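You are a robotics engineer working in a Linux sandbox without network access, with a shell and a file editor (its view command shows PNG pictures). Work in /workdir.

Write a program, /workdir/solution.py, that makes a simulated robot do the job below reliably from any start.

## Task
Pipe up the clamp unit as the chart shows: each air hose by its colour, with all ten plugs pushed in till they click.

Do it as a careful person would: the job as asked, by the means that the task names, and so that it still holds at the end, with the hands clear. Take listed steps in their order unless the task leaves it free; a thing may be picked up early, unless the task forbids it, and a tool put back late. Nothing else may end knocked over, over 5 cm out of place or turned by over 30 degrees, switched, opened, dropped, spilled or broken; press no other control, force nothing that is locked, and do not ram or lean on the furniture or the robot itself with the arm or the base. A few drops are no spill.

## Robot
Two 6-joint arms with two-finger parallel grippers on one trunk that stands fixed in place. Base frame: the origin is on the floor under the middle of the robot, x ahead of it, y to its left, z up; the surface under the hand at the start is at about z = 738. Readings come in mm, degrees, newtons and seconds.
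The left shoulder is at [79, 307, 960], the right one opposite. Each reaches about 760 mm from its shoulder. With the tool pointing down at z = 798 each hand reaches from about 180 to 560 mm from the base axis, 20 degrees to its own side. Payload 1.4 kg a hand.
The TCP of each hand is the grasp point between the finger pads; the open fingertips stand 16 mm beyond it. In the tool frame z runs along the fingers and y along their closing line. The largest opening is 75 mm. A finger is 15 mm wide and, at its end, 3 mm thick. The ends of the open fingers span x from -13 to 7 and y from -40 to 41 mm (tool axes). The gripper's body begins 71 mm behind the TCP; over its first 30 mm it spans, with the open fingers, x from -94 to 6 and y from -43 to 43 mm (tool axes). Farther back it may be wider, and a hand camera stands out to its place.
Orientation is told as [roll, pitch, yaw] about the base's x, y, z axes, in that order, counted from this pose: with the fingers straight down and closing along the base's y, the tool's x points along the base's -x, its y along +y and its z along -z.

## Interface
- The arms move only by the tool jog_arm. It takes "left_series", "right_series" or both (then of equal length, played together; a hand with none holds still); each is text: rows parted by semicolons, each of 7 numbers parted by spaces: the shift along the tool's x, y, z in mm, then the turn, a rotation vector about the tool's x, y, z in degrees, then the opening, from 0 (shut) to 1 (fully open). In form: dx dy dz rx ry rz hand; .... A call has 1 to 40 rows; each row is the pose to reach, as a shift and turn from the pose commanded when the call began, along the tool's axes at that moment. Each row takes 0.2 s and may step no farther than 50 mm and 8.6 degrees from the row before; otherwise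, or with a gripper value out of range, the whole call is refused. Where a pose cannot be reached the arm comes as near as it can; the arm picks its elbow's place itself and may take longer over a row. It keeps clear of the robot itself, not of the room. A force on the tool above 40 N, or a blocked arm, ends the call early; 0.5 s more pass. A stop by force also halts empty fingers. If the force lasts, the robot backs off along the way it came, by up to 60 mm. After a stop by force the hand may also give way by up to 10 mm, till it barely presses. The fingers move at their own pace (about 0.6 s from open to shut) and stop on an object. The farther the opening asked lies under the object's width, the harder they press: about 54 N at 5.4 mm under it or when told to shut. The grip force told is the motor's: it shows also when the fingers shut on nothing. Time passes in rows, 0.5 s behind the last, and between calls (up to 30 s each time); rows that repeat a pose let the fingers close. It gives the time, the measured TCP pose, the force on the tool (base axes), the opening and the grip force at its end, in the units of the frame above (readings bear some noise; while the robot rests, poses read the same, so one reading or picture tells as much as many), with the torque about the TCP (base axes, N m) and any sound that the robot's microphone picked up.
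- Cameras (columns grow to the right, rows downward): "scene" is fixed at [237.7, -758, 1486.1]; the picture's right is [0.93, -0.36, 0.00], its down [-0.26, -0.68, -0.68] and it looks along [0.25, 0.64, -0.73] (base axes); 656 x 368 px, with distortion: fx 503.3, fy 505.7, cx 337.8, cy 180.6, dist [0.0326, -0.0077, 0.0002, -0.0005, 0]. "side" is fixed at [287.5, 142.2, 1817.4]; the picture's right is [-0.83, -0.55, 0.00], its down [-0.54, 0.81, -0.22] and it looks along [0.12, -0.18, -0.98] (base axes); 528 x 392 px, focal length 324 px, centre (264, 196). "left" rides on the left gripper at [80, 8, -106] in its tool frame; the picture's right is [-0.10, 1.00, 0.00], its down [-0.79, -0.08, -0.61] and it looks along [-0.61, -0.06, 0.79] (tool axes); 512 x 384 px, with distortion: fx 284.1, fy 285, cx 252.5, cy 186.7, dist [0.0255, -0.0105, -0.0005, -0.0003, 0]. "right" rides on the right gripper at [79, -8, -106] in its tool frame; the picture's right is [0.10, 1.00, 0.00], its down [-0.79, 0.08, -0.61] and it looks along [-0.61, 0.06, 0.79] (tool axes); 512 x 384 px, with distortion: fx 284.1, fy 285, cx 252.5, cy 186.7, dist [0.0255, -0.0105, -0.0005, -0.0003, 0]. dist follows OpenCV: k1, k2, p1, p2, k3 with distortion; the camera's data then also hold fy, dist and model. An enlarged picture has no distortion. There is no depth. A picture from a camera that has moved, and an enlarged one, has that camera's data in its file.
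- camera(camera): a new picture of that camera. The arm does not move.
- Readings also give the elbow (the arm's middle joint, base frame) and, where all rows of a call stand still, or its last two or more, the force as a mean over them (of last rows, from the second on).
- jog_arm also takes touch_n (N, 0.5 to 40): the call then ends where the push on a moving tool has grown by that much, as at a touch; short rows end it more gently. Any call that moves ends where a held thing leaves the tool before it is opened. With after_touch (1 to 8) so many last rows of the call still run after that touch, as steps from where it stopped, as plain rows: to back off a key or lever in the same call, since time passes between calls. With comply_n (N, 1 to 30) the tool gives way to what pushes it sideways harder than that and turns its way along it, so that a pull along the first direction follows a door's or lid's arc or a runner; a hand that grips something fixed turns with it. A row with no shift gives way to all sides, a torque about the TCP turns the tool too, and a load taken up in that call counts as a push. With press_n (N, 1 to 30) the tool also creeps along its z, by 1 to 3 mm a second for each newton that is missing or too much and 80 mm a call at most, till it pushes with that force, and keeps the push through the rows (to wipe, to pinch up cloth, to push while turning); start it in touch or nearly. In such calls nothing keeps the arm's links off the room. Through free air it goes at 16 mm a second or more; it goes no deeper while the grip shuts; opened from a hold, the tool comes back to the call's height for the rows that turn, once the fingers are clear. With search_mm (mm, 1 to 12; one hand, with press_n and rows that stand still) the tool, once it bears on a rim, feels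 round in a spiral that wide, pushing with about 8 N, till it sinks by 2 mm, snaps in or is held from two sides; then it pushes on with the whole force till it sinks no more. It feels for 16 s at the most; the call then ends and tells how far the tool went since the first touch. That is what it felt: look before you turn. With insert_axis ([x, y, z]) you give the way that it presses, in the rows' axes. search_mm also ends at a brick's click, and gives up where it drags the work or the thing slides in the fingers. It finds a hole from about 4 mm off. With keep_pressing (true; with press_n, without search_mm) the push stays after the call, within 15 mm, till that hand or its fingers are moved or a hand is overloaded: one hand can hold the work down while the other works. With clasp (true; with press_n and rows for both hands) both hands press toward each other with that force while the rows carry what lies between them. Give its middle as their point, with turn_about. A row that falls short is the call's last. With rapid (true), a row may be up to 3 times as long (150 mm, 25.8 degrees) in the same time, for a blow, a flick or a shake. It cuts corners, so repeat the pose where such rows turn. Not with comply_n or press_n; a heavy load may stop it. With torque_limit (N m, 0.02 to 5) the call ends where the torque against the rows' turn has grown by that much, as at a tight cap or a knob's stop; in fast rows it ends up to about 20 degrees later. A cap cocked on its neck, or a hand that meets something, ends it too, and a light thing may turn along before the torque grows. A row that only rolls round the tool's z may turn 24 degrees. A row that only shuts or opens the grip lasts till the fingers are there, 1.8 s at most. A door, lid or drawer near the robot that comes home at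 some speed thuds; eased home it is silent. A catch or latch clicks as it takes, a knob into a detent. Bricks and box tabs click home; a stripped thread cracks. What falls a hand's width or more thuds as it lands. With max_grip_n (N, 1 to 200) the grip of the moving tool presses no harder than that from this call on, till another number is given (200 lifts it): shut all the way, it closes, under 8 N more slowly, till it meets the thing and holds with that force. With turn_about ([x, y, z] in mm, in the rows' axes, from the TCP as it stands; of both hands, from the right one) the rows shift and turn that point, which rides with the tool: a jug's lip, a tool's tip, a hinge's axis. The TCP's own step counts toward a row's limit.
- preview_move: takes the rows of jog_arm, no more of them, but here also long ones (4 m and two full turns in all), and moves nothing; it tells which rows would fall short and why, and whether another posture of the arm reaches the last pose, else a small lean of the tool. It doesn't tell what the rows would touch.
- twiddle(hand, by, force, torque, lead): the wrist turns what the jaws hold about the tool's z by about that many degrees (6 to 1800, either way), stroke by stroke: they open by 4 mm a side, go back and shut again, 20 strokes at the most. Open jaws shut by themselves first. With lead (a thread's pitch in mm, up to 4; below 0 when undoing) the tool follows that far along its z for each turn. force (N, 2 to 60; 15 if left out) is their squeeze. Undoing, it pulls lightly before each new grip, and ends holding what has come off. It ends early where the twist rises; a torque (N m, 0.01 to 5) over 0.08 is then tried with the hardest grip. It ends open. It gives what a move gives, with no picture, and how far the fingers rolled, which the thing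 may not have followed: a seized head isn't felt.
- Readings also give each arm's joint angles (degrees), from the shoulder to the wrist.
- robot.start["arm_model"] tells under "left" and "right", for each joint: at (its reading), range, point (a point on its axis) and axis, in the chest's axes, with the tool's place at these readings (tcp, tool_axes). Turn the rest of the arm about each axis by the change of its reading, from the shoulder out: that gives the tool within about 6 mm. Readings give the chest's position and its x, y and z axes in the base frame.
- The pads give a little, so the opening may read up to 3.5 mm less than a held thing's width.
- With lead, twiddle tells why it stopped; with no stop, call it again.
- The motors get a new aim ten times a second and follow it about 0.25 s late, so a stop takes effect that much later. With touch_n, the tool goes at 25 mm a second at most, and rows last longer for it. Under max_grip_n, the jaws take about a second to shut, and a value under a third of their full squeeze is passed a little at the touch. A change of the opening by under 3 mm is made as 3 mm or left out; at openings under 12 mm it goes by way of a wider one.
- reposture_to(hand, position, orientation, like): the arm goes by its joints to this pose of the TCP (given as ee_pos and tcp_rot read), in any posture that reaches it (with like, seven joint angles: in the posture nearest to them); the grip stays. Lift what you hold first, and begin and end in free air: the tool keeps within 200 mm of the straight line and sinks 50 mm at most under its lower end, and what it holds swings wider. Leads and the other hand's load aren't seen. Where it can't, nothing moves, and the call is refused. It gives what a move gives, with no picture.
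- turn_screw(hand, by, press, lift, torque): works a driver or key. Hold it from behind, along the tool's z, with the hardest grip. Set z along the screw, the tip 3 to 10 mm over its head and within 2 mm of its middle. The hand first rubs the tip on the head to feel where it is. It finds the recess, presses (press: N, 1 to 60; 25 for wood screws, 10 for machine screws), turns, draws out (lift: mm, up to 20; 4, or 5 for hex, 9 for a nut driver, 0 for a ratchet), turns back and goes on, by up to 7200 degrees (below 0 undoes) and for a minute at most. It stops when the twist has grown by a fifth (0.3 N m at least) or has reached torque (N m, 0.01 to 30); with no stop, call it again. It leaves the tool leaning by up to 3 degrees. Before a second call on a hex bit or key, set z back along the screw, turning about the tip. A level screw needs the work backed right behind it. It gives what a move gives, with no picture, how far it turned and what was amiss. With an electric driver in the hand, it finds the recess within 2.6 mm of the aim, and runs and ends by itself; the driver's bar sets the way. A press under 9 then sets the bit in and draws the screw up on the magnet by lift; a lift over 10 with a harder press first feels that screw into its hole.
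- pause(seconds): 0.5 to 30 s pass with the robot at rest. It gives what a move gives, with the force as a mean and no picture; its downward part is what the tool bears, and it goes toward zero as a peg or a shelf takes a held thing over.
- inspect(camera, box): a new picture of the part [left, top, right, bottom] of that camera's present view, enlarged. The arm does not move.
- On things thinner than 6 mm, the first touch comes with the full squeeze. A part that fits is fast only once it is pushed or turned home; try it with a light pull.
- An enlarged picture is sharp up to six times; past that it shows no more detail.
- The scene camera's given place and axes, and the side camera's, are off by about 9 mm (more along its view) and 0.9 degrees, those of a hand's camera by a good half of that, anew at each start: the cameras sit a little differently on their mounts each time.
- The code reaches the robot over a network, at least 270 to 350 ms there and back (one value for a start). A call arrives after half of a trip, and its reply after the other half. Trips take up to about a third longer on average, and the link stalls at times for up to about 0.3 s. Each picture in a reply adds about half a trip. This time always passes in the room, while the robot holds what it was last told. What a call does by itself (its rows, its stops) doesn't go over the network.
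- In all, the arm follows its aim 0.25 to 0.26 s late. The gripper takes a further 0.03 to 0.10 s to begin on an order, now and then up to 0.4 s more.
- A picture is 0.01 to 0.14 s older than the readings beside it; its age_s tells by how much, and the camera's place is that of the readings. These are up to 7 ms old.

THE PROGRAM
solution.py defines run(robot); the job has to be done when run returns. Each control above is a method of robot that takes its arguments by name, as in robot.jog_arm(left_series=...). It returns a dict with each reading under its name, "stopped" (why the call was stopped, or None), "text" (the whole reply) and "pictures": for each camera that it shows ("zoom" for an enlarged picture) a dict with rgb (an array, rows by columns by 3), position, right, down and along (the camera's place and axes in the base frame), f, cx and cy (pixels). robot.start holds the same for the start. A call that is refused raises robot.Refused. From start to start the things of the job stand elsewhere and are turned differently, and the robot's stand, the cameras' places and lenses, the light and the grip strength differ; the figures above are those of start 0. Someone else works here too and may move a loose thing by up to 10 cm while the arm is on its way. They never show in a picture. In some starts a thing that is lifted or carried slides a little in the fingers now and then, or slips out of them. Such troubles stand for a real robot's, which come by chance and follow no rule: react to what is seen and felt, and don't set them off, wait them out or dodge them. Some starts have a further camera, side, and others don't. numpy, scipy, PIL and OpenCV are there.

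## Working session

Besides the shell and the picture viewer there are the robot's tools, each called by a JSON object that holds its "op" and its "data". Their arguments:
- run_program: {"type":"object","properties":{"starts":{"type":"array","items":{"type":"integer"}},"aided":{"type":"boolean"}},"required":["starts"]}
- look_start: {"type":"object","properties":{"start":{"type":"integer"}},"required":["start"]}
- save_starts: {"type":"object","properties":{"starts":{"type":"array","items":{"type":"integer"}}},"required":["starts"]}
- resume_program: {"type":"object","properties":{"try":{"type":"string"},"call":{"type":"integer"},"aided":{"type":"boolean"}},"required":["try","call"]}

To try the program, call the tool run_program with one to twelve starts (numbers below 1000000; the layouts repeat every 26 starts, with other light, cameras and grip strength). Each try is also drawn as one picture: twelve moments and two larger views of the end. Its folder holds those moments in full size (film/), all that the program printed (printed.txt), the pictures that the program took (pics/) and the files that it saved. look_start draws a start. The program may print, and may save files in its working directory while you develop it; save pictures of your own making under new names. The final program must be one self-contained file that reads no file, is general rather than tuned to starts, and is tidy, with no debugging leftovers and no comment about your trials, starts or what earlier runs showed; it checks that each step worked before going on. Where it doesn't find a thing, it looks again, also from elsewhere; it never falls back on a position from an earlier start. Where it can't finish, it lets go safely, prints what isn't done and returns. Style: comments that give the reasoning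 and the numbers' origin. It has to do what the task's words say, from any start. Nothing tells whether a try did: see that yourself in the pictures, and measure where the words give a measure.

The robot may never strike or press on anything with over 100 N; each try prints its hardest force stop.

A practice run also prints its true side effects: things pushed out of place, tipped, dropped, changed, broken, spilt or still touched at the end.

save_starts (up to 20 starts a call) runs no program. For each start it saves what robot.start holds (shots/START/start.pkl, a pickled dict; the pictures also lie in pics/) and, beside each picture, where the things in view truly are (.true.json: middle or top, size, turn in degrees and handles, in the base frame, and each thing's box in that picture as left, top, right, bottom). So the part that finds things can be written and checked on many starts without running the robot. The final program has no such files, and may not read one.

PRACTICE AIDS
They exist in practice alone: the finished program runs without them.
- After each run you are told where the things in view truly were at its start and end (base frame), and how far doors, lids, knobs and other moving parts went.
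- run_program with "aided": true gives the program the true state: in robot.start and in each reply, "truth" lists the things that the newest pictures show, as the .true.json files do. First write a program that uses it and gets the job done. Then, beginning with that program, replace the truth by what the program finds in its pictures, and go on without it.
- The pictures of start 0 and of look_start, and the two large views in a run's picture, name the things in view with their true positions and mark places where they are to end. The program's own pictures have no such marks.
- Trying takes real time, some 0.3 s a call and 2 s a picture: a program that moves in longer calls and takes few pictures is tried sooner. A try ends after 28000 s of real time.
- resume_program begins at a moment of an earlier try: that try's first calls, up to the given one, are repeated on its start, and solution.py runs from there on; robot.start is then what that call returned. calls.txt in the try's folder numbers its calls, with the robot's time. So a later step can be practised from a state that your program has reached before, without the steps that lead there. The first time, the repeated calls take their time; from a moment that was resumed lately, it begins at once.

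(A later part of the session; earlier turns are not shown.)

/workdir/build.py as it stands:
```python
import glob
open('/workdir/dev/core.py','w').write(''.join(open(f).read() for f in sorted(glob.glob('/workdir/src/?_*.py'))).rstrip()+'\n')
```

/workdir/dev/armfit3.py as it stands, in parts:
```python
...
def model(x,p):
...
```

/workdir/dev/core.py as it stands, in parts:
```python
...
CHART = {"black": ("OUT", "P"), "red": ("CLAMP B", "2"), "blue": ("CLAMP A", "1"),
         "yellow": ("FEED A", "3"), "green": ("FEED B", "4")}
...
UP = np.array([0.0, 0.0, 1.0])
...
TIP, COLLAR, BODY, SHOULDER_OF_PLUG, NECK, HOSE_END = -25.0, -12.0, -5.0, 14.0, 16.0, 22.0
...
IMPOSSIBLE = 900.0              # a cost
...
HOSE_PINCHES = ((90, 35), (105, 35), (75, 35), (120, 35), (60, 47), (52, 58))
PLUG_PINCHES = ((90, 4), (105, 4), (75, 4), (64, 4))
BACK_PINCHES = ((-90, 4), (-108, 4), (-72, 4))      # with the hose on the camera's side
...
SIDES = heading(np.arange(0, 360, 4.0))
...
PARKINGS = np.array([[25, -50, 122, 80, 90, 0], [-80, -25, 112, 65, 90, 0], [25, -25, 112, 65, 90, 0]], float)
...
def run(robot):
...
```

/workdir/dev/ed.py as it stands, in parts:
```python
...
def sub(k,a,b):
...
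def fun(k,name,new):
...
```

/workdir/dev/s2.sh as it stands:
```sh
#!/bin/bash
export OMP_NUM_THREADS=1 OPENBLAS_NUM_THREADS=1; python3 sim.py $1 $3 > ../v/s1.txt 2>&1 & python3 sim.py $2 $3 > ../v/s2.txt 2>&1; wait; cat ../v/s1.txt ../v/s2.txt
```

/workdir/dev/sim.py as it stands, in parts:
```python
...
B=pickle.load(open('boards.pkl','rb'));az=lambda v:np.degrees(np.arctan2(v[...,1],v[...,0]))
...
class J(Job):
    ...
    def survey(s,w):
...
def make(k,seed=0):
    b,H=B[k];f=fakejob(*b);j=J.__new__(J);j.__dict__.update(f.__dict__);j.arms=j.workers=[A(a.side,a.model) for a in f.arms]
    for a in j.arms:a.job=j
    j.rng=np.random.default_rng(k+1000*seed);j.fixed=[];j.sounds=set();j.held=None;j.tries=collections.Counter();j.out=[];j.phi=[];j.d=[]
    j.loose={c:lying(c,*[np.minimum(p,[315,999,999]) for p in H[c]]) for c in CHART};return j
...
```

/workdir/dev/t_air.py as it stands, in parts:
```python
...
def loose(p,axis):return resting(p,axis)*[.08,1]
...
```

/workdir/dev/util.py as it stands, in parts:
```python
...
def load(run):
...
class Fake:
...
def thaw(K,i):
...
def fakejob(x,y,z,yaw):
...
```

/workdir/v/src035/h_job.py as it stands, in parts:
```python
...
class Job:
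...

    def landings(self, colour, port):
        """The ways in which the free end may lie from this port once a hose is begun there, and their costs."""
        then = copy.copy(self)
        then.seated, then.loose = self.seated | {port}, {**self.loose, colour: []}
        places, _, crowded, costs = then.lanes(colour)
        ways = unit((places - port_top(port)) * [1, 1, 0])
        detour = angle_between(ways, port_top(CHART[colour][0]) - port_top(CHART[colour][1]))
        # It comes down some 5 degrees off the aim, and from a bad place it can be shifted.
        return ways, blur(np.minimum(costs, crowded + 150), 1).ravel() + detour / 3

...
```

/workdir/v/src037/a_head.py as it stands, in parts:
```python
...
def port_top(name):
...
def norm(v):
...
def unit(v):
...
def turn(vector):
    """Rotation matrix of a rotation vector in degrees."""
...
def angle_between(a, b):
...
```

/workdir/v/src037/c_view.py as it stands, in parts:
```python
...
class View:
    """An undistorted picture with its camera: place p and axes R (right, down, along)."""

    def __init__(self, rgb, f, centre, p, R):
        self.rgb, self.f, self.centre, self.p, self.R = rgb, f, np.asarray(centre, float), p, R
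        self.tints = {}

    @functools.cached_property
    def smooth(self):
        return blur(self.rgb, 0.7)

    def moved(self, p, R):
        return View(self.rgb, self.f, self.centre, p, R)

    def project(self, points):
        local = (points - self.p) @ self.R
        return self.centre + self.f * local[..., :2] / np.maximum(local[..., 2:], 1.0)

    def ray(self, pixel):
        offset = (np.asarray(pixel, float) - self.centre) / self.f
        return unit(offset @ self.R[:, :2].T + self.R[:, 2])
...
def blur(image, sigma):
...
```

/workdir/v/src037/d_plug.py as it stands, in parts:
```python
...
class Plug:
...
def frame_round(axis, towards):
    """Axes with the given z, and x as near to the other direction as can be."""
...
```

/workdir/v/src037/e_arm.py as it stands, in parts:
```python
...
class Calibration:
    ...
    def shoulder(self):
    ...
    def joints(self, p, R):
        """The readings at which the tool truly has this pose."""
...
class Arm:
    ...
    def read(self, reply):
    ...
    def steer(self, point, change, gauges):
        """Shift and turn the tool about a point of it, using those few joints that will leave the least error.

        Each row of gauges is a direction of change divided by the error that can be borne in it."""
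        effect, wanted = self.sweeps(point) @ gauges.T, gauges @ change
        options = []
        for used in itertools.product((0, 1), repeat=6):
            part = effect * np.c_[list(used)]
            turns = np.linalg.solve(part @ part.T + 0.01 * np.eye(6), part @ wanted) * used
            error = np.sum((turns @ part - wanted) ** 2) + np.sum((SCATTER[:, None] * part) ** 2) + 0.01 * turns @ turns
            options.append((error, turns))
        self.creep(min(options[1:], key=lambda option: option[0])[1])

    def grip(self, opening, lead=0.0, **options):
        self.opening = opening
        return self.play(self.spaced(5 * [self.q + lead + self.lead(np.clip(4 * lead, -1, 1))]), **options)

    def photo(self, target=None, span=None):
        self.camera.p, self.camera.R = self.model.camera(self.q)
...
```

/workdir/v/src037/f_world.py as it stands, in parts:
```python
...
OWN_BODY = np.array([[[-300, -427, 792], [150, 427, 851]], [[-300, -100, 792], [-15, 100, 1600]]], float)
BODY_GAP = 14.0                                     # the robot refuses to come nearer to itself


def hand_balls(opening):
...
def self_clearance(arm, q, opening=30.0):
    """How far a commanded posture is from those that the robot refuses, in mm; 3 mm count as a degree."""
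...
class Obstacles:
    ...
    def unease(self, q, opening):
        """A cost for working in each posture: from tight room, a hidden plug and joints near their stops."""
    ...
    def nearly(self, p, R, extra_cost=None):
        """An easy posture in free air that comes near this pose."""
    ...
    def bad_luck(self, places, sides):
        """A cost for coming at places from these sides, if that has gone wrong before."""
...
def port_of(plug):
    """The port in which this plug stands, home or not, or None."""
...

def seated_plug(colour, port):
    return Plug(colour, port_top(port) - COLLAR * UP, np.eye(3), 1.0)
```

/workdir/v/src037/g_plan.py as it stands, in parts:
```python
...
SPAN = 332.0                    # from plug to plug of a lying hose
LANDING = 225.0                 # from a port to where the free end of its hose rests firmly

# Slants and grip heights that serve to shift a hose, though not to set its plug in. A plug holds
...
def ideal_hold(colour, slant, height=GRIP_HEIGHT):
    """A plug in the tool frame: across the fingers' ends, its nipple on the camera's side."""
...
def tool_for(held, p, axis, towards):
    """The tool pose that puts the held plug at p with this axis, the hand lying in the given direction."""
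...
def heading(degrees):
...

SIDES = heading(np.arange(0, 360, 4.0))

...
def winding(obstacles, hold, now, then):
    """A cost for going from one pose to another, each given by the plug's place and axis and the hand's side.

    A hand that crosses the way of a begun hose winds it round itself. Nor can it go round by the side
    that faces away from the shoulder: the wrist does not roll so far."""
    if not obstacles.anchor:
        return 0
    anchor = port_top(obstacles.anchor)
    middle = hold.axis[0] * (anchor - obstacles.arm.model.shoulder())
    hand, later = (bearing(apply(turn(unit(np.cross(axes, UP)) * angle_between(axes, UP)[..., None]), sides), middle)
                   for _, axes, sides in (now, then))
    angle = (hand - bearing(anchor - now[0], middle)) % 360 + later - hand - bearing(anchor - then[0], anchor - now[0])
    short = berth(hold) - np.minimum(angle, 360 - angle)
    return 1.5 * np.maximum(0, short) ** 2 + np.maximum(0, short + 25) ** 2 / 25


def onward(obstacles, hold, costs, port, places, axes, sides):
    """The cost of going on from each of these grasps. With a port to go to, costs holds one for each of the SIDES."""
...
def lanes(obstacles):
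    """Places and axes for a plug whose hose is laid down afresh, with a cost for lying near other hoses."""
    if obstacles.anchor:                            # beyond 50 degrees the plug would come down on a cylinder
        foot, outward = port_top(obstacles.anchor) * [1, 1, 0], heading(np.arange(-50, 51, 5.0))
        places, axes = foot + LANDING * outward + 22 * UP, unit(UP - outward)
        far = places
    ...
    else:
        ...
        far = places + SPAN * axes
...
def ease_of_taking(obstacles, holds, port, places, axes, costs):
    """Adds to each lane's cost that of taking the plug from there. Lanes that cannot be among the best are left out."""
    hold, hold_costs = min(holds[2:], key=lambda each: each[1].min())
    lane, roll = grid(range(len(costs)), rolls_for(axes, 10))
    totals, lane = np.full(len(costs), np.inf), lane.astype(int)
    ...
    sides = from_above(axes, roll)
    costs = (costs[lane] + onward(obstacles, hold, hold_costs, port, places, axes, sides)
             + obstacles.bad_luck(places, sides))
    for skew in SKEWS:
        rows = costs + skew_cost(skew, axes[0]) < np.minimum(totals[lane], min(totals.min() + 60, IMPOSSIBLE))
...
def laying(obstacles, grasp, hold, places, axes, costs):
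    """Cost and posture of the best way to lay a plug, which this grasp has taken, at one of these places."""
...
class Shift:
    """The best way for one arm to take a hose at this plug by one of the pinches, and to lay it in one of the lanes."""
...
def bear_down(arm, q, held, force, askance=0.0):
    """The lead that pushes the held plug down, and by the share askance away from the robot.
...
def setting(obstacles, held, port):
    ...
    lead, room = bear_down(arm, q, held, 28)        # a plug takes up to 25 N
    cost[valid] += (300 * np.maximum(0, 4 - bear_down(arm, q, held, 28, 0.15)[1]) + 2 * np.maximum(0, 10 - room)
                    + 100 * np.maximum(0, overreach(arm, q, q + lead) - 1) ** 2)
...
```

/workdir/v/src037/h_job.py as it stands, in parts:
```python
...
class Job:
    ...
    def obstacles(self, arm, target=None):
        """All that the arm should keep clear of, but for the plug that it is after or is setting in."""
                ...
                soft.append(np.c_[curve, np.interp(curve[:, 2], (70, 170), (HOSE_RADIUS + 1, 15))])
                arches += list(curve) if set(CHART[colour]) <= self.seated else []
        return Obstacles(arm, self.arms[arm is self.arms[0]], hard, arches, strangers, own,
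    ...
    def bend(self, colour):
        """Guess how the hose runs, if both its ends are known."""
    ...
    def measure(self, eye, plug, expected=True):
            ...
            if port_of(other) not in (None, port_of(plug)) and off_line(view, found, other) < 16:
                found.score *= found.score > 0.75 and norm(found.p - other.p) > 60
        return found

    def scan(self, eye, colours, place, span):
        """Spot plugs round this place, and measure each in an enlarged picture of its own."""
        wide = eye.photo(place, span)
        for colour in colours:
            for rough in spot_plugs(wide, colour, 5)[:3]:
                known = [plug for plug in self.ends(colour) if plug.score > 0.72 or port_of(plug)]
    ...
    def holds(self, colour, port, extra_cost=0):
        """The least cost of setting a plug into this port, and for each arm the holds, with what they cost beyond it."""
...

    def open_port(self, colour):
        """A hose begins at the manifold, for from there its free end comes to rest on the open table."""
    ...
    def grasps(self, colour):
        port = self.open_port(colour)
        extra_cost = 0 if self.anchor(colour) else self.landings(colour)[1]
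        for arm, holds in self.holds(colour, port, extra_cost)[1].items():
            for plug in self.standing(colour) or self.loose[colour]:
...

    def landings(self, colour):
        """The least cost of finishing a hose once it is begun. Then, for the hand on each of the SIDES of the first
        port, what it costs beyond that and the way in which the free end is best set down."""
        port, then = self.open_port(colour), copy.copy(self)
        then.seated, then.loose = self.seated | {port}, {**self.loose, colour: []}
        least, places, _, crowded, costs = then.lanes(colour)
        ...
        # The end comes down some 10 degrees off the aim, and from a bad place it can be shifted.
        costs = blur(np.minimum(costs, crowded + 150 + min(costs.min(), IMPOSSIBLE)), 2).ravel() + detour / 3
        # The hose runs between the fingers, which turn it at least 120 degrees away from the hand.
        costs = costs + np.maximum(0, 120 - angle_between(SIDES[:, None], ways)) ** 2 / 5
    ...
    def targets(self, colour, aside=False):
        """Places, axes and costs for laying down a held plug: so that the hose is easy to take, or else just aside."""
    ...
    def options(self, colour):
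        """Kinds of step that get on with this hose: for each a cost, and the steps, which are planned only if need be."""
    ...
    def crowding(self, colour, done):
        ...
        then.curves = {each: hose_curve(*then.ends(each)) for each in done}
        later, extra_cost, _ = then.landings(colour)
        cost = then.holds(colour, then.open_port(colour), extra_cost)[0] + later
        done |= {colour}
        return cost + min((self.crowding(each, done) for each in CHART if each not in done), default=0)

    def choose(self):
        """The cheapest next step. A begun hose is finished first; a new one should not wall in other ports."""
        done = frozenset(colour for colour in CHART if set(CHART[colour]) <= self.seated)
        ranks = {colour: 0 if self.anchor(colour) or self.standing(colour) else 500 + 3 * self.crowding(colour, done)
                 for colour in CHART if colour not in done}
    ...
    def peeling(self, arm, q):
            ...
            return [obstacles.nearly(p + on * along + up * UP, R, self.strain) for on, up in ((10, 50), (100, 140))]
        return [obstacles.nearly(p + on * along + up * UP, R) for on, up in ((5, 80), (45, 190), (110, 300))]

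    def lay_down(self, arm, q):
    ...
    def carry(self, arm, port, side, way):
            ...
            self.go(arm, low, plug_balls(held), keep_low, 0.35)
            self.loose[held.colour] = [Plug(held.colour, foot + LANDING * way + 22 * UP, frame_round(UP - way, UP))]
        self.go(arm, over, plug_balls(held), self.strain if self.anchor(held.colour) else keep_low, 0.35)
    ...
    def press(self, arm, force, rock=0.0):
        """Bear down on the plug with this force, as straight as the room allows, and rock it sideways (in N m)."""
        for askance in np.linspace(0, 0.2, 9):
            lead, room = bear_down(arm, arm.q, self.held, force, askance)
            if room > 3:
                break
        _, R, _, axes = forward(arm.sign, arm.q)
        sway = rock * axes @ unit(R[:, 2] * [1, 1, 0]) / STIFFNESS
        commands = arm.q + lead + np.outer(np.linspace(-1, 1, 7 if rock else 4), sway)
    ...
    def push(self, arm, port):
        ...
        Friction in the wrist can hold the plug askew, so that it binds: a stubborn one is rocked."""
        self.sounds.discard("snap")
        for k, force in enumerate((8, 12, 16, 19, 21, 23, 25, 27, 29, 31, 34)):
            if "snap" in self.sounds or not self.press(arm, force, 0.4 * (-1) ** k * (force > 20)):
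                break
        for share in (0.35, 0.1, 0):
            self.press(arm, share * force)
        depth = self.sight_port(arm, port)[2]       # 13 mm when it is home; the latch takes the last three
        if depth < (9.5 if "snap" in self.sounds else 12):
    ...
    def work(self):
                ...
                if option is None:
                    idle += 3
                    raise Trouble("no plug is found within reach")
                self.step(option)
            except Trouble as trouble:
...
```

```bash
cd /workdir/dev; cat ed.py; cat > e.py <<'E'
from ed import *
sub('f','''def seated_plug(colour, port):
    return Plug(colour, port_top(port) - COLLAR * UP, np.eye(3), 1.0)
''','''def seated_plug(colour, port):
    return Plug(colour, port_top(port) - COLLAR * UP, np.eye(3), 1.0)


def landed_plug(colour, port, place):
    """The free end of a hose that sits in this port. It stands on its tip, a degree flatter for each mm farther off."""
    outward = (place - port_top(port)) * [1, 1, 0]
    tilt = np.radians(np.clip(45 + norm(outward) - LANDING, 25, 58))
    return Plug(colour, np.r_[place[:2], LANDED_HEIGHT], frame_round(UP - np.tan(tilt) * unit(outward), UP))
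''')
sub('g','''LANDING = 225.0                 # from a port to where the free end of its hose rests firmly
''','')
sub('f','''BODY_GAP = 14.0                                     # the robot refuses to come nearer to itself
''','''BODY_GAP = 14.0                                     # the robot refuses to come nearer to itself
LANDING, LANDED_HEIGHT = 225.0, 21.0                # where the free end of a begun hose rests, from its port
''')
sub('g','foot + LANDING * outward + 22 * UP','foot + LANDING * outward + LANDED_HEIGHT * UP')
sub('g','''    if obstacles.anchor:                            # beyond 50 degrees the plug would come down on a cylinder
        foot, outward = port_top(obstacles.anchor) * [1, 1, 0], heading(np.arange(-50, 51, 5.0))''','''    if obstacles.anchor:
        foot, outward = port_top(obstacles.anchor) * [1, 1, 0], heading(np.arange(-75, 76, 5.0))''')
sub('g','''    if not obstacles.anchor:
        return 0
    anchor =''','''    if not obstacles.anchor:                        # half a turn makes a hose that is begun afresh lean the other way
        return 80 * (now[1][..., 2] > 0.9) * (1 + np.sum(now[2] * then[2], -1))
    anchor =''')
sub('h','''[Plug(held.colour, foot + LANDING * way + 22 * UP, frame_round(UP - way, UP))]''','[landed_plug(held.colour, port, foot + LANDING * way)]')
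sub('h','''                found.score *= found.score > 0.75 and norm(found.p - other.p) > 60
''','''                found.score *= found.score > 0.75 and norm(found.p - other.p) > 60
        # A free end is often seen end on, with its collar hidden. From afar its place then tells more of its lean.
        anchor, sight = self.anchor(plug.colour), view.p - found.p
        if anchor and found.score < 0.65 and sight[2] > 200 and not port_of(found):
            usual = landed_plug(plug.colour, anchor, found.p + (LANDED_HEIGHT - found.p[2]) * sight / sight[2])
            if abs(norm(usual.p - port_top(anchor)) - LANDING) < 45 and angle_between(usual.axis, found.axis) > 25:
                found.p, found.R = usual.p, usual.R
''')
sub('h','''        return [obstacles.nearly(p + on * along + up * UP, R) for on, up in ((5, 80), (45, 190), (110, 300))]
''','''        tip = np.zeros(3)
        if norm(along) < 0.3:                       # from an upright plug the hose might fall on the hand or the unit
            along, tip = heading(0), 55 * unit(np.cross(UP, R[:, 2]))
        return [obstacles.nearly(p + on * along + up * UP, turn(share * tip) @ R)
                for on, up, share in ((5, 80, 0), (45, 190, 0.5), (110, 300, 1))]
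''')
fun('h','open_port','''    def finished(self):
        return frozenset(colour for colour in CHART if set(CHART[colour]) <= self.seated)

    def open_port(self, colour):
        """The port into which this hose is to go next."""
        ports = [port for port in CHART[colour] if port not in self.seated]
        return ports[0] if len(ports) == 1 else self.beginning(colour, self.finished())[1]
''')
sub('h','self.landings(colour)[1]','self.landings(colour, port)[1]')
sub('h','else self.landings(colour)\n','else self.landings(colour, port)\n')
sub('h','''    def landings(self, colour):
        """The least cost of finishing a hose once it is begun. Then, for the hand on each of the SIDES of the first
        port, what it costs beyond that and the way in which the free end is best set down."""
        port, then = self.open_port(colour), copy.copy(self)
''','''    def landings(self, colour, port):
        """The least cost of finishing a hose once it is begun at this port. Then, for the hand on each of the
        port's SIDES, what it costs beyond that and the way in which the free end is best set down."""
        then = copy.copy(self)
''')
sub('h','''    @functools.cache
    def crowding(self, colour, done):
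        """The least cost of getting at all the open ports, if this hose comes next after those that are done."""
''','''    @functools.cache
    def beginning(self, colour, done):
        """The least cost of fitting this hose next after those that are done, and the port at which to begin.

        That is the manifold's if at all possible, for from there the free end comes to rest within easy reach."""
''')
sub('h','''        later, extra_cost, _ = then.landings(colour)
        cost = then.holds(colour, then.open_port(colour), extra_cost)[0] + later
        done |= {colour}
        return cost + min((self.crowding(each, done) for each in CHART if each not in done), default=0)
''','''        options = []
        for port in CHART[colour][::-1]:
            later, extra_cost, _ = then.landings(colour, port)
            options.append((then.holds(colour, port, extra_cost)[0] + later + 300 * len(options), port))
            if options[0][0] < 600:
                break
        return min(options)

    def crowding(self, colour, done):
        """The least cost of getting at all the open ports, if this hose comes next after those that are done."""
        rest = [self.crowding(each, done | {colour}) for each in CHART if each not in done | {colour}]
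        return self.beginning(colour, done)[0] + min(rest, default=0)
''')
sub('h','''        done = frozenset(colour for colour in CHART if set(CHART[colour]) <= self.seated)
        ranks''','''        done = self.finished()
        ranks''')
sub('h','''arches += list(curve) if set(CHART[colour]) <= self.seated else []''','''arches += list(curve) if colour in self.finished() else []''')
sub('h','''        for askance in np.linspace(0, 0.2, 9):
            lead, room = bear_down(arm, arm.q, self.held, force, askance)
            if room > 3:
''','''        for askance in np.linspace(0, 0.2, 9):
            lead, room = bear_down(arm, arm.q, self.held, force, askance)
            if room > 7:
''')
sub('h','''sway = rock * axes @''','''sway = rock * np.clip(room / 14, 0, 1) * axes @''')
sub('h','''        self.sounds.discard("snap")
        for k, force in enumerate((8, 12, 16, 19, 21, 23, 25, 27, 29, 31, 34)):
            if "snap" in self.sounds or not self.press(arm, force, 0.4 * (-1) ** k * (force > 20)):
                break
''','''        self.sounds.discard("snap")
        refusals = 0
        for k, force in enumerate((8, 12, 16, 19, 21, 23, 25, 27, 29, 31, 34)):
            refusals += not self.press(arm, force, 0.4 * (-1) ** k * (force > 20))
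            if "snap" in self.sounds or refusals == 3:
                break
''')
E
python3 e.py; cd ..; python3 build.py; cd dev; cat > t_8.py <<'E'
from util import *
PH,K=load('037_start112');c=next(c for c in K['calls'] if c['n']>=553);a=Fake(c['side'],K[c['side']]);h=ideal_hold('green',56)
for f in(4,8,12,16,20,28):print(f,[round(float(bear_down(a,c['q'],h,f,k)[1])) for k in np.linspace(0,.3,7)])
E
python3 t_8.py; ./s2.sh 8 112
```

```text
import re,glob
def path(k):return glob.glob('/workdir/src/%s_*.py'%k)[0]
def sub(k,a,b):
    f=path(k);s=open(f).read();assert s.count(a)==1,(f,a,s.count(a));open(f,'w').write(s.replace(a,b))
def fun(k,name,new):
    f=path(k);L=open(f).read().split('\n')
    I=[i for i,l in enumerate(L) if re.match(r' *(def|class) %s\b'%name,l)];assert len(I)==1,(name,I)
    i=I[0];ind=len(L[i])-len(L[i].lstrip());j=i+1
    while j<len(L) and (not L[j].strip() or len(L[j])-len(L[j].lstrip())>ind):j+=1
    k=j
    while not L[k-1].strip():k-=1
    L[i:(k if new.strip() else j)]=new.strip('\n').rstrip().split('\n') if new.strip() else []
    open(f,'w').write('\n'.join(L))
4 [1, 2, 4, 5, 6, 8, 8]
8 [-2, 0, 3, 5, 7, 9, 10]
12 [-5, -1, 3, 6, 8, 10, 11]
16 [-7, -2, 3, 6, 8, 9, 11]
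20 [-5, -1, 4, 6, 8, 10, 12]
28 [-4, 0, 4, 7, 10, 13, 16]
8 n=10 [1093 796 767 749 924] 21+85s | yel>3:l 68 s68 @-76 | yel Shift:r 29 @-40 | yel>FA:r 11 s-104 | blu>1:l 45 s88 @-65 | blu Shift:r 26 @-39 | blu>CA:l 12 s64 | red>2:r 48 s-56 @64 | red Shift:l 129 @53 | red>CB:l 39 s52 | gre Shift:r 108 | gre>4:l 62 <no free way for the left a> <no free way for the left a> <no free way for the left a> <the green plug does not go> | gre>4:l 82 <no free way for the left a> <no free way for the left a> s72 @-27 | gre>FB:r 14 s-124 | bla Shift:r 19 | bla>P:l 19 s100 @-25 | bla>OT:r 44 s-72
112 n=10 [1780 1242 1081 1104 1020] 21+57s | gre>FB:r 50 s96 @-35 | gre Restart: 0 | gre>FB:r 29 s-124 @61 | gre>4:l 33 s68 | yel>3:l 67 s68 @-64 | yel Shift:r 45 @46 | yel>FA:l 18 s72 !phi122/d194 | bla Shift:r 16 | bla>P:l 13 s84 @-40 | bla>OT:l 27 s52 | red Shift:r 20 | red>2:l 16 s88 @-30 | red>CB:l 11 s56 | blu>1:l 5 s96 @-21 | blu>CA:l 10 s68
```

```bash
cd /workdir/dev; cat > t_8.py <<'E'
from util import *
az=lambda v:np.degrees(np.arctan2(v[...,1],v[...,0]))
for run in('037_start8','037_start112','037_start320'):
    PH,K=load(run);job=thaw(K,0);print(run,[a.model.shoulder() for a in job.arms]);c='green'
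    job.loose={x:[] for x in CHART};job.curves={};job.seated=set()
    for port in CHART[c]:
      later,ex,ways=job.landings(c,port);least,H=job.holds(c,port,0);print(' ',port,'later %.0f'%later)
      for a in job.arms:
          cs=np.min([x[1] for x in H[a]],0)+least
          if cs.min()<900:print('   ',a.side,' '.join('%d:%.0f+%.0f@%.0f'%(4*k,x,ex[k],az(ways[k])) for k,x in enumerate(cs) if x<900))
    print(job.beginning(c,frozenset()))
    arm=job.arms[1];h=ideal_hold(c,50);ob=job.obstacles(arm,seated_plug(c,'FEED B'));S=heading(np.arange(216,260,4.))
    p,R=tool_for(h,seated_plug(c,'FEED B').p,UP,S);q=arm.model.joints(p,R)
    if run[-1]=='0':
      for s,x,u,o,b in zip(az(S)%360,q,ob.unease(q,32),self_clearance(arm,q),bear_down(arm,np.nan_to_num(q),h,28,.15)[1]):print(round(s),x.round(),u.round(),o.round(),b.round())
E
python3 t_8.py
```

```text
037_start8 [array([-233.3,  444.3,  220.6]), array([-122.4, -145.9,  214.9])]
  FEED B later 1111
    right 80:27+153@-15 84:5+117@-15 88:3+86@-15 92:1+62@-15 96:1+45@-15 100:8+33@-15 104:59+29@-15 232:505+0@70
  4 later 1057
    left 48:127+97@-50
(np.float64(1280.943572898252), '4')
037_start112 [array([-232.7,  441.7,  228.4]), array([-122.5, -146. ,  226.7])]
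  FEED B later 1505
    right 80:28+153@-15 84:5+117@-15 88:3+86@-15 92:1+62@-15 96:1+45@-15 100:5+33@-15 104:53+29@-15 232:465+0@70
  4 later 1057
    left 48:521+97@-50
(np.float64(1674.7633674297408), '4')
037_start320 [array([-233.6,  441.3,  222.7]), array([-122.3, -145.9,  219.1])]
  FEED B later 58
    right 80:25+302@-15 84:4+265@-15 88:2+235@-15 92:1+211@-15 96:1+193@-15 100:6+182@-15 104:55+177@-15 232:566+0@70
  4 later 1057
    left 48:123+97@-50
(np.float64(546.0978909531975), 'FEED B')
216 [-67.   6. 154.  18.  38. -91.] 14551.0 -9.0 -35.0
220 [-67.   8. 151.  23.  38. -97.] 11981.0 -7.0 -28.0
224 [ -66.   11.  148.   28.   39. -102.] 8254.0 -3.0 -18.0
228 [ -66.   13.  145.   32.   40. -108.] 3779.0 1.0 -7.0
232 [ -65.   16.  142.   37.   40. -113.] 26.0 6.0 2.0
236 [ -65.   18.  139.   41.   42. -117.] inf 2.0 0.0
240 [ -64.   20.  137.   44.   43. -122.] inf -11.0 -13.0
244 [ -63.   22.  134.   48.   44. -126.] inf -23.0 -25.0
248 [ -63.   24.  132.   51.   46. -129.] inf -34.0 -37.0
252 [ -62.   25.  130.   54.   47. -133.] inf -45.0 -48.0
256 [ -61.   27.  127.   57.   49. -136.] inf -55.0 -58.0
```

```bash
cd /workdir/dev; cat > t_8.py <<'E'
from util import *
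az=lambda v:np.degrees(np.arctan2(v[...,1],v[...,0]))
for run in('037_start8','037_start112','037_start320'):
    PH,K=load(run);job=thaw(K,1);print(run,[a.q.round() for a in job.arms]);c='green'
    job.loose={x:[] for x in CHART};job.curves={};job.seated=set()
    for P in PARKINGS:
      job.arms[1].q=P;least,H=job.holds(c,'4',0);a=job.arms[0]
      print(P[:2],' | '.join(' '.join('%d:%.0f'%(4*k,x) for k,x in enumerate(cs+least) if x<900) for h,cs in H[a]))
arm=job.arms[0];h=ideal_hold(c,58);job.arms[1].q=PARKINGS[1];ob=job.obstacles(arm,seated_plug(c,'4'));S=heading(np.arange(32,110,8.))
p,R=tool_for(h,seated_plug(c,'4').p,UP,S);q=arm.model.joints(p,R)
for s,x,u,o,b in zip(az(S)%360,q,ob.unease(q,32),self_clearance(arm,q),bear_down(arm,np.nan_to_num(q),h,28,.15)[1]):print(round(s),x.round(),u.round(),o.round(),b.round())
E
python3 t_8.py
```

```text
037_start8 [array([ 26., -51., 122.,  81.,  90.,   1.]), array([-80., -26., 111.,  65.,  90.,  -0.])]
[ 25. -50.]  | 48:127 |  | 
[-80. -25.]  | 48:127 |  | 
[ 25. -25.]  |  |  | 
037_start112 [array([ 24., -51., 122.,  80.,  89.,  -1.]), array([-80., -26., 112.,  65.,  90.,   0.])]
[ 25. -50.]  | 48:521 |  | 
[-80. -25.]  | 48:521 |  | 
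[ 25. -25.]  |  |  | 
037_start320 [array([ 25., -51., 122.,  80.,  90.,  -1.]), array([-79., -26., 112.,  65.,  90.,   0.])]
[ 25. -50.]  | 48:232 | 48:123 | 
[-80. -25.]  | 48:232 | 48:123 | 
[ 25. -25.]  |  |  | 
32 [nan nan nan nan nan nan] inf nan -98.0
40 [nan nan nan nan nan nan] inf nan -98.0
48 [ 66.  71.  43.  42.  34. -66.] 19.0 8.0 15.0
56 [ 66.  62.  63.  20.  38. -53.] 8444.0 5.0 10.0
64 [ 67.  57.  76.   4.  43. -41.] 5046.0 2.0 4.0
72 [ 68.  53.  84.  -8.  49. -31.] 5928.0 -0.0 -3.0
80 [ 70.  51.  91. -17.  56. -23.] 8138.0 -2.0 -8.0
88 [ 71.  49.  96. -24.  64. -16.] 13774.0 -9.0 -18.0
96 [ 73.  48.  99. -28.  72. -10.] 23184.0 -18.0 -33.0
104 [ 75.  47. 101. -31.  80.  -4.] 32083.0 -27.0 -44.0
```

```bash
cd /workdir/dev; cat > e.py <<'E'
from ed import *
sub('g','''    hold, hold_costs = min(holds[2:], key=lambda each: each[1].min())
    lane, roll''','''    lane, roll''')
sub('g','''    costs = (costs[lane] + onward(obstacles, hold, hold_costs, port, places, axes, sides)
             + obstacles.bad_luck(places, sides))
''','''    holds = holds if obstacles.anchor else holds[2:]            # a flatter hand would all but touch the table
    hold, later = min(((hold, onward(obstacles, hold, each, port, places, axes, sides)) for hold, each in holds),
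                      key=lambda option: np.minimum(option[1], IMPOSSIBLE).mean())
    costs = costs[lane] + later + obstacles.bad_luck(places, sides)
''')
E
python3 e.py; cd ..; python3 build.py; cd dev; python3 - <<'E'
s=open('sim.py').read()
s=s.replace("""    b,H=B[k];f=fakejob(*b);""","""    if k>=1000:
        K=load('%03d_start%d'%(k//1000,k%1000))[1];f=thaw(K,0);H={c:[p.p for p in f.loose[c]] if len(f.loose[c])==2 else B[k%1000%26][1][c] for c in CHART};f.curves={}
    else:b,H=B[k];f=fakejob(*b)
    """)
open('sim.py','w').write(s)
E
./s2.sh 37008,37323 37112,37320
```

```text
37008 n=10 [1704 1571 1466 3050 1370] 22+101s | gre>FB:r 7 s100 @-19 | gre Restart: 0 | gre>FB:r 103 s96 @-26 | gre Restart: 0 | gre>FB:r 101 s92 @-34 | gre Restart: 0 | gre>FB:r 102 s96 @-8 | gre Restart: 0 | gre>FB:r 108 s96 @-8 | gre Restart: 0 | gre>FB:r 107 s96 @-33 | gre Restart: 0 | gre>FB:r 102 s96 @-1 | gre Restart: 0 | gre>FB:r 110 s96 @11 | gre Shift:r 200 @57 | gre>4:l 61 s48 | yel>3:l 28 s64 @-55 | yel Shift:r 150 @8 | yel>FA:l 17 s68 !phi118/d193 | bla Shift:r 25 | bla>P:l 35 s56 @-54 | bla Shift:r 18 @-36 | bla>OT:l 17 s48 | red Shift:r 26 | red>2:l 30 s64 @-66 | red Shift:r 25 @12 | red>CB:l 4 s52 | blu>1:l 4 s84 @-34 | blu>CA:l 13 s64
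37323 n=10 [199 201 199 166 364] 23+55s | bla>P:r 4 s-92 @59 | bla>OT:l 6 s76 | red>2:r 6 s152 @43 | red>CB:l 4 s68 | blu>1:l 78 s-168 @48 | blu>CA:l 4 s76 | yel>3:r 60 s-112 @-8 | yel>FA:r 13 s-116 | gre>4:r 11 s-116 @-4 | gre>FB:r 12 s-124
37112 n=10 [2711 1942 1835 2982 1722] 23+82s | gre>FB:r 8 s100 @-7 | gre Restart: 0 | gre>FB:r 111 s96 @-9 | gre Restart: 0 | gre>FB:r 111 s96 @18 | gre Shift:r 95 @52 | gre>4:l 9 s48 | yel>3:l 28 s64 @-49 | yel Shift:r 145 @8 | yel>FA:l 18 s68 !phi118/d192 | bla Shift:r 29 | bla>P:l 30 s72 @-66 | bla Shift:r 52 @-34 | bla>OT:l 12 s48 | red Shift:r 32 | red>2:l 30 s64 @-76 | red Restart: 0 | red>2:l 165 s64 @-55 | red>CB:r 42 s-52 | blu>1:l 4 s84 @-42 | blu>CA:l 11 s64
37320 n=10 [2990 1485 1421 3080 1296] 23+57s | gre>FB:r 7 s100 @-13 | gre Restart: 0 | gre>FB:r 108 s96 @16 | gre Shift:r 38 @52 | gre>4:l 13 s48 | yel>3:l 28 s64 @-33 | yel Shift:r 28 @57 | yel>FA:l 11 s68 !phi118/d195 | bla Shift:r 23 | bla>P:l 9 s72 @-36 | bla>OT:l 11 s48 | red Shift:r 22 | red>2:l 9 s64 @-64 | red Shift:r 25 @12 | red>CB:l 6 s52 | blu>1:l 4 s84 @-27 | blu>CA:l 11 s64
```

```bash
cd /workdir/dev; cat > t_8.py <<'E'
from sim import *
j=make(37008);c='green';j.seated={'FEED B'};j.survey(CHART);j.loose[c]=[];j.bend(c)
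T=j.targets(c);print([(round(az(-x)),round(k)) for x,k in zip(T[1],T[2])][:8]);arm=j.arms[1]
for a in(-45,-30,-15,0,15):
    p=landed_plug(c,'FEED B',port_top('FEED B')+230*heading(a));j.loose[c]=[p];j.bend(c);ob=j.obstacles(arm,p)
    for fam in(HOSE_PINCHES[:3]+PLUG_PINCHES,BACK_PINCHES):
        s=Shift(ob,p,fam,T);g=s.grasp
        print(a,round(s.cost) if s.cost<1e9 else '-',g.cost<1e9 and (round(g.cost),g.q.round(),g.side,g.hold.axis,laying(ob,g,g.hold,*T)[1].round(),laying(ob,g,g.hold,*[x[:3] for x in T])))
E
python3 t_8.py | sed 's/array//g; s/np.float64//g; s/  */ /g'
```

```text
Traceback (most recent call last):
  File "/workdir/dev/t_8.py", line 2, in <module>
    j=make(37008);c='green';j.seated={'FEED B'};j.survey(CHART);j.loose[c]=[];j.bend(c)
                                                ~~~~~~~~^^^^^^^
  File "/workdir/dev/sim.py", line 28, in survey
    f=port_top(s.anchor(c))*[1,1,0];w=heading(az(s.loose[c][0].p-f)+s.rng.normal()*s.spread);t=np.radians(45+s.rng.normal()*5)
                                                                                   ^^^^^^^^
AttributeError: 'J' object has no attribute 'spread'
```

```bash
cd /workdir/dev; sed -i "s/j.seated={'FEED B'};j.survey(CHART);/j.survey(CHART);j.seated={'FEED B'};/" t_8.py; python3 t_8.py | sed 's/array//g; s/np.float64//g; s/  */ /g'
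```

```text
[(50, 66), (65, 87), (70, 95), (60, 97), (45, 99), (55, 104), (40, 175), (30, 368)]
-45 35127 (35, ([-68., 49., 129., -43., 15., -98.]), ([-0.7, -0.7, -0.1]), ([-0.9, 0. , -0.4]), ([ 15., 45., 156., -82., 142., 75.]), ((38381.887834005036), ([ 20.6, 29.5, 155.8, -48.7, 139.4, 94.5])))
-45 - False
-30 35197 (106, ([-61., 54., 123., -48., 8., -74.]), ([-0.7, -0.7, -0.3]), ([-0.9, 0. , -0.4]), ([ 15., 45., 156., -82., 142., 75.]), ((38380.7100288736), ([ 20.6, 29.5, 155.8, -48.7, 139.4, 94.5])))
-30 - False
-15 - False
-15 - False
0 - False
0 - False
15 245 (170, ([ 2., 41., 113., 13., 146., 106.]), ([-0.1, 1. , 0.1]), ([-0.9, 0. , -0.4]), ([ 21., 30., 156., -49., 139., 95.]), ((74.37481493054284), ([ 20.6, 29.5, 155.8, -48.7, 139.4, 94.5])))
15 - False
```

```bash
cd /workdir/dev; cat > t_8.py <<'E'
from util import *
az=lambda v:np.degrees(np.arctan2(v[...,1],v[...,0]))
for run in('037_start8','037_start112'):
  PH,K=load(run);job=thaw(K,1);c='green'
  job.loose={x:[] for x in CHART};job.curves={};job.seated=set()
  for k,port,A in((1,'FEED B',range(226,240,2)),(0,'4',range(42,56,2))):
    for sl in(50,54,58):
      arm=job.arms[k];h=ideal_hold(c,sl);ob=job.obstacles(arm,seated_plug(c,port));S=heading(np.array(A,float))
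      p,R=tool_for(h,seated_plug(c,port).p,UP,S);q=arm.model.joints(p,R);Q=np.nan_to_num(q)
      u2=ob.unease(arm.model.joints(p+40*UP,R),32)
      print(port,sl,' '.join('%d:u%.0f+%.0f,o%.0f,r%.0f/%.0f/%.0f'%x for x in zip(A,ob.unease(q,32),u2,self_clearance(arm,q),*[bear_down(arm,Q,h,28,a)[1] for a in(.15,.2,.25)]) if x[1]<2000))
E
python3 t_8.py
```

```text
FEED B 50 230:u766+3,o4,r-2/1/4 232:u25+10,o7,r3/6/8 234:u28+25,o9,r5/7/5
FEED B 54 230:u1173+31,o4,r-1/3/4
FEED B 58 
4 50 48:u24+inf,o6,r8/11/14 50:u428+14,o5,r7/10/13 52:u958+13,o5,r6/9/12 54:u1461+13,o4,r5/8/11
4 54 46:u33+inf,o8,r14/16/16 48:u16+15,o9,r13/16/19 50:u23+11,o8,r11/14/17 52:u1524+12,o7,r10/13/16
4 58 
FEED B 50 230:u1971+8,o3,r-2/2/5 232:u26+11,o6,r3/6/8 234:u29+24,o8,r5/7/6
FEED B 54 230:u1448+29,o4,r-0/3/4
FEED B 58 
4 50 
4 54 46:u24+inf,o6,r11/14/17 48:u410+17,o5,r10/13/16 50:u1178+17,o5,r9/12/14
4 58 
```

```bash
cd /workdir/dev; cat > e.py <<'E'
from ed import *
sub('g','SIDES = heading(np.arange(0, 360, 4.0))','SIDES = heading(np.arange(0, 360, 2.0))')
sub('g','300 * np.maximum(0, 4 - bear_down(arm, q, held, 28, 0.15)[1])','100 * np.maximum(0, 6 - bear_down(arm, q, held, 28, 0.2)[1])')
sub('h','for askance in np.linspace(0, 0.2, 9):','for askance in np.linspace(0, 0.24, 13):')
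sub('h','''        costs = blur(np.minimum(costs, crowded + 150 + min(costs.min(), IMPOSSIBLE)), 2).ravel() + detour / 3
''','''        shifted = crowded + 120 + (np.minimum(costs, IMPOSSIBLE) + 2 * angle_between(ways[:, None], ways)).min(1)
        costs = blur(np.minimum(costs, shifted), 2).ravel() + detour / 3
''')
sub('h','''                    idle += 3
''','''                    idle += 3
                    del self.setbacks[::2]          # what has failed once is now worth another try
''')
E
python3 e.py; cd ..; python3 build.py; cd dev;./s2.sh 37008,2 37112,37320
```

```text
37008 n=10 [1357 1306 1236 2578 1100] 32+73s | gre Rake:r 181 | gre Shift:l 345 | gre>4:l 32 s50 @-54 | gre Shift:r 97 @-13 | gre>FB:r 97 s-126 | yel>3:l 28 s64 @-69 | yel Shift:r 111 @52 | yel>FA:l 11 s68 !phi118/d200 | bla Shift:r 25 | bla>P:l 30 s76 @-33 | bla>OT:l 13 s48 | red Shift:r 26 | red>2:l 30 s64 @-68 | red Shift:r 64 @19 | red>CB:l 3 s50 | blu>1:l 4 s88 @6 | blu>CA:l 7 s64
2 n=10 [652 641 579 544 381] 33+46s | gre>4:r 43 s-56 @53 | gre>FB:r 21 s-98 | yel>3:l 3 s64 @-56 | yel Shift:r 17 @-23 | yel>FA:l 12 s40 | bla>P:l 28 s74 @-50 | bla>OT:r 13 s-74 | red>2:l 15 s72 @-41 | red>CB:r 4 s-36 | blu>1:l 2 s88 @-5 | blu>CA:l 11 s100
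37112 n=10 [1775 1707 1638 2571 1510] 33+64s | gre Rake:l 179 | gre Shift:l 345 | gre>4:l 31 s48 @-42 | gre Shift:r 98 @-13 | gre>FB:r 91 s-126 | yel>3:l 28 s64 @-17 | yel>FA:l 22 s68 !phi118/d195 | bla Shift:r 29 | bla>P:l 15 s80 @-29 | bla>OT:l 12 s48 | red Shift:r 32 | red>2:l 30 s80 @-39 | red>CB:l 12 s50 | blu>1:l 4 s86 @-12 | blu>CA:l 7 s64
37320 n=10 [1675 1305 1245 2565 1098] 32+61s | gre Shift:r 33 | gre>4:l 4 s50 @-48 | gre Shift:r 106 @-12 | gre Shift:l 125 @-3 | gre>FB:r 97 s-126 | yel>3:l 28 s62 @-33 | yel Shift:r 28 @57 | yel>FA:l 11 s68 !phi118/d195 | bla Shift:r 23 | bla>P:l 9 s80 @-26 | bla>OT:l 11 s48 | red Shift:r 22 | red>2:l 9 s64 @-64 | red Shift:r 25 @12 | red>CB:l 6 s52 | blu>1:l 4 s86 @-27 | blu>CA:l 11 s64
```

```bash
cd /workdir; cat solution.py; cp -r src v/src038
```

```text
import sys;sys.path.insert(0,'/workdir/dev')
import harness,core
def run(robot):harness.guard(robot,lambda r,k:core.run(r),3300)
```

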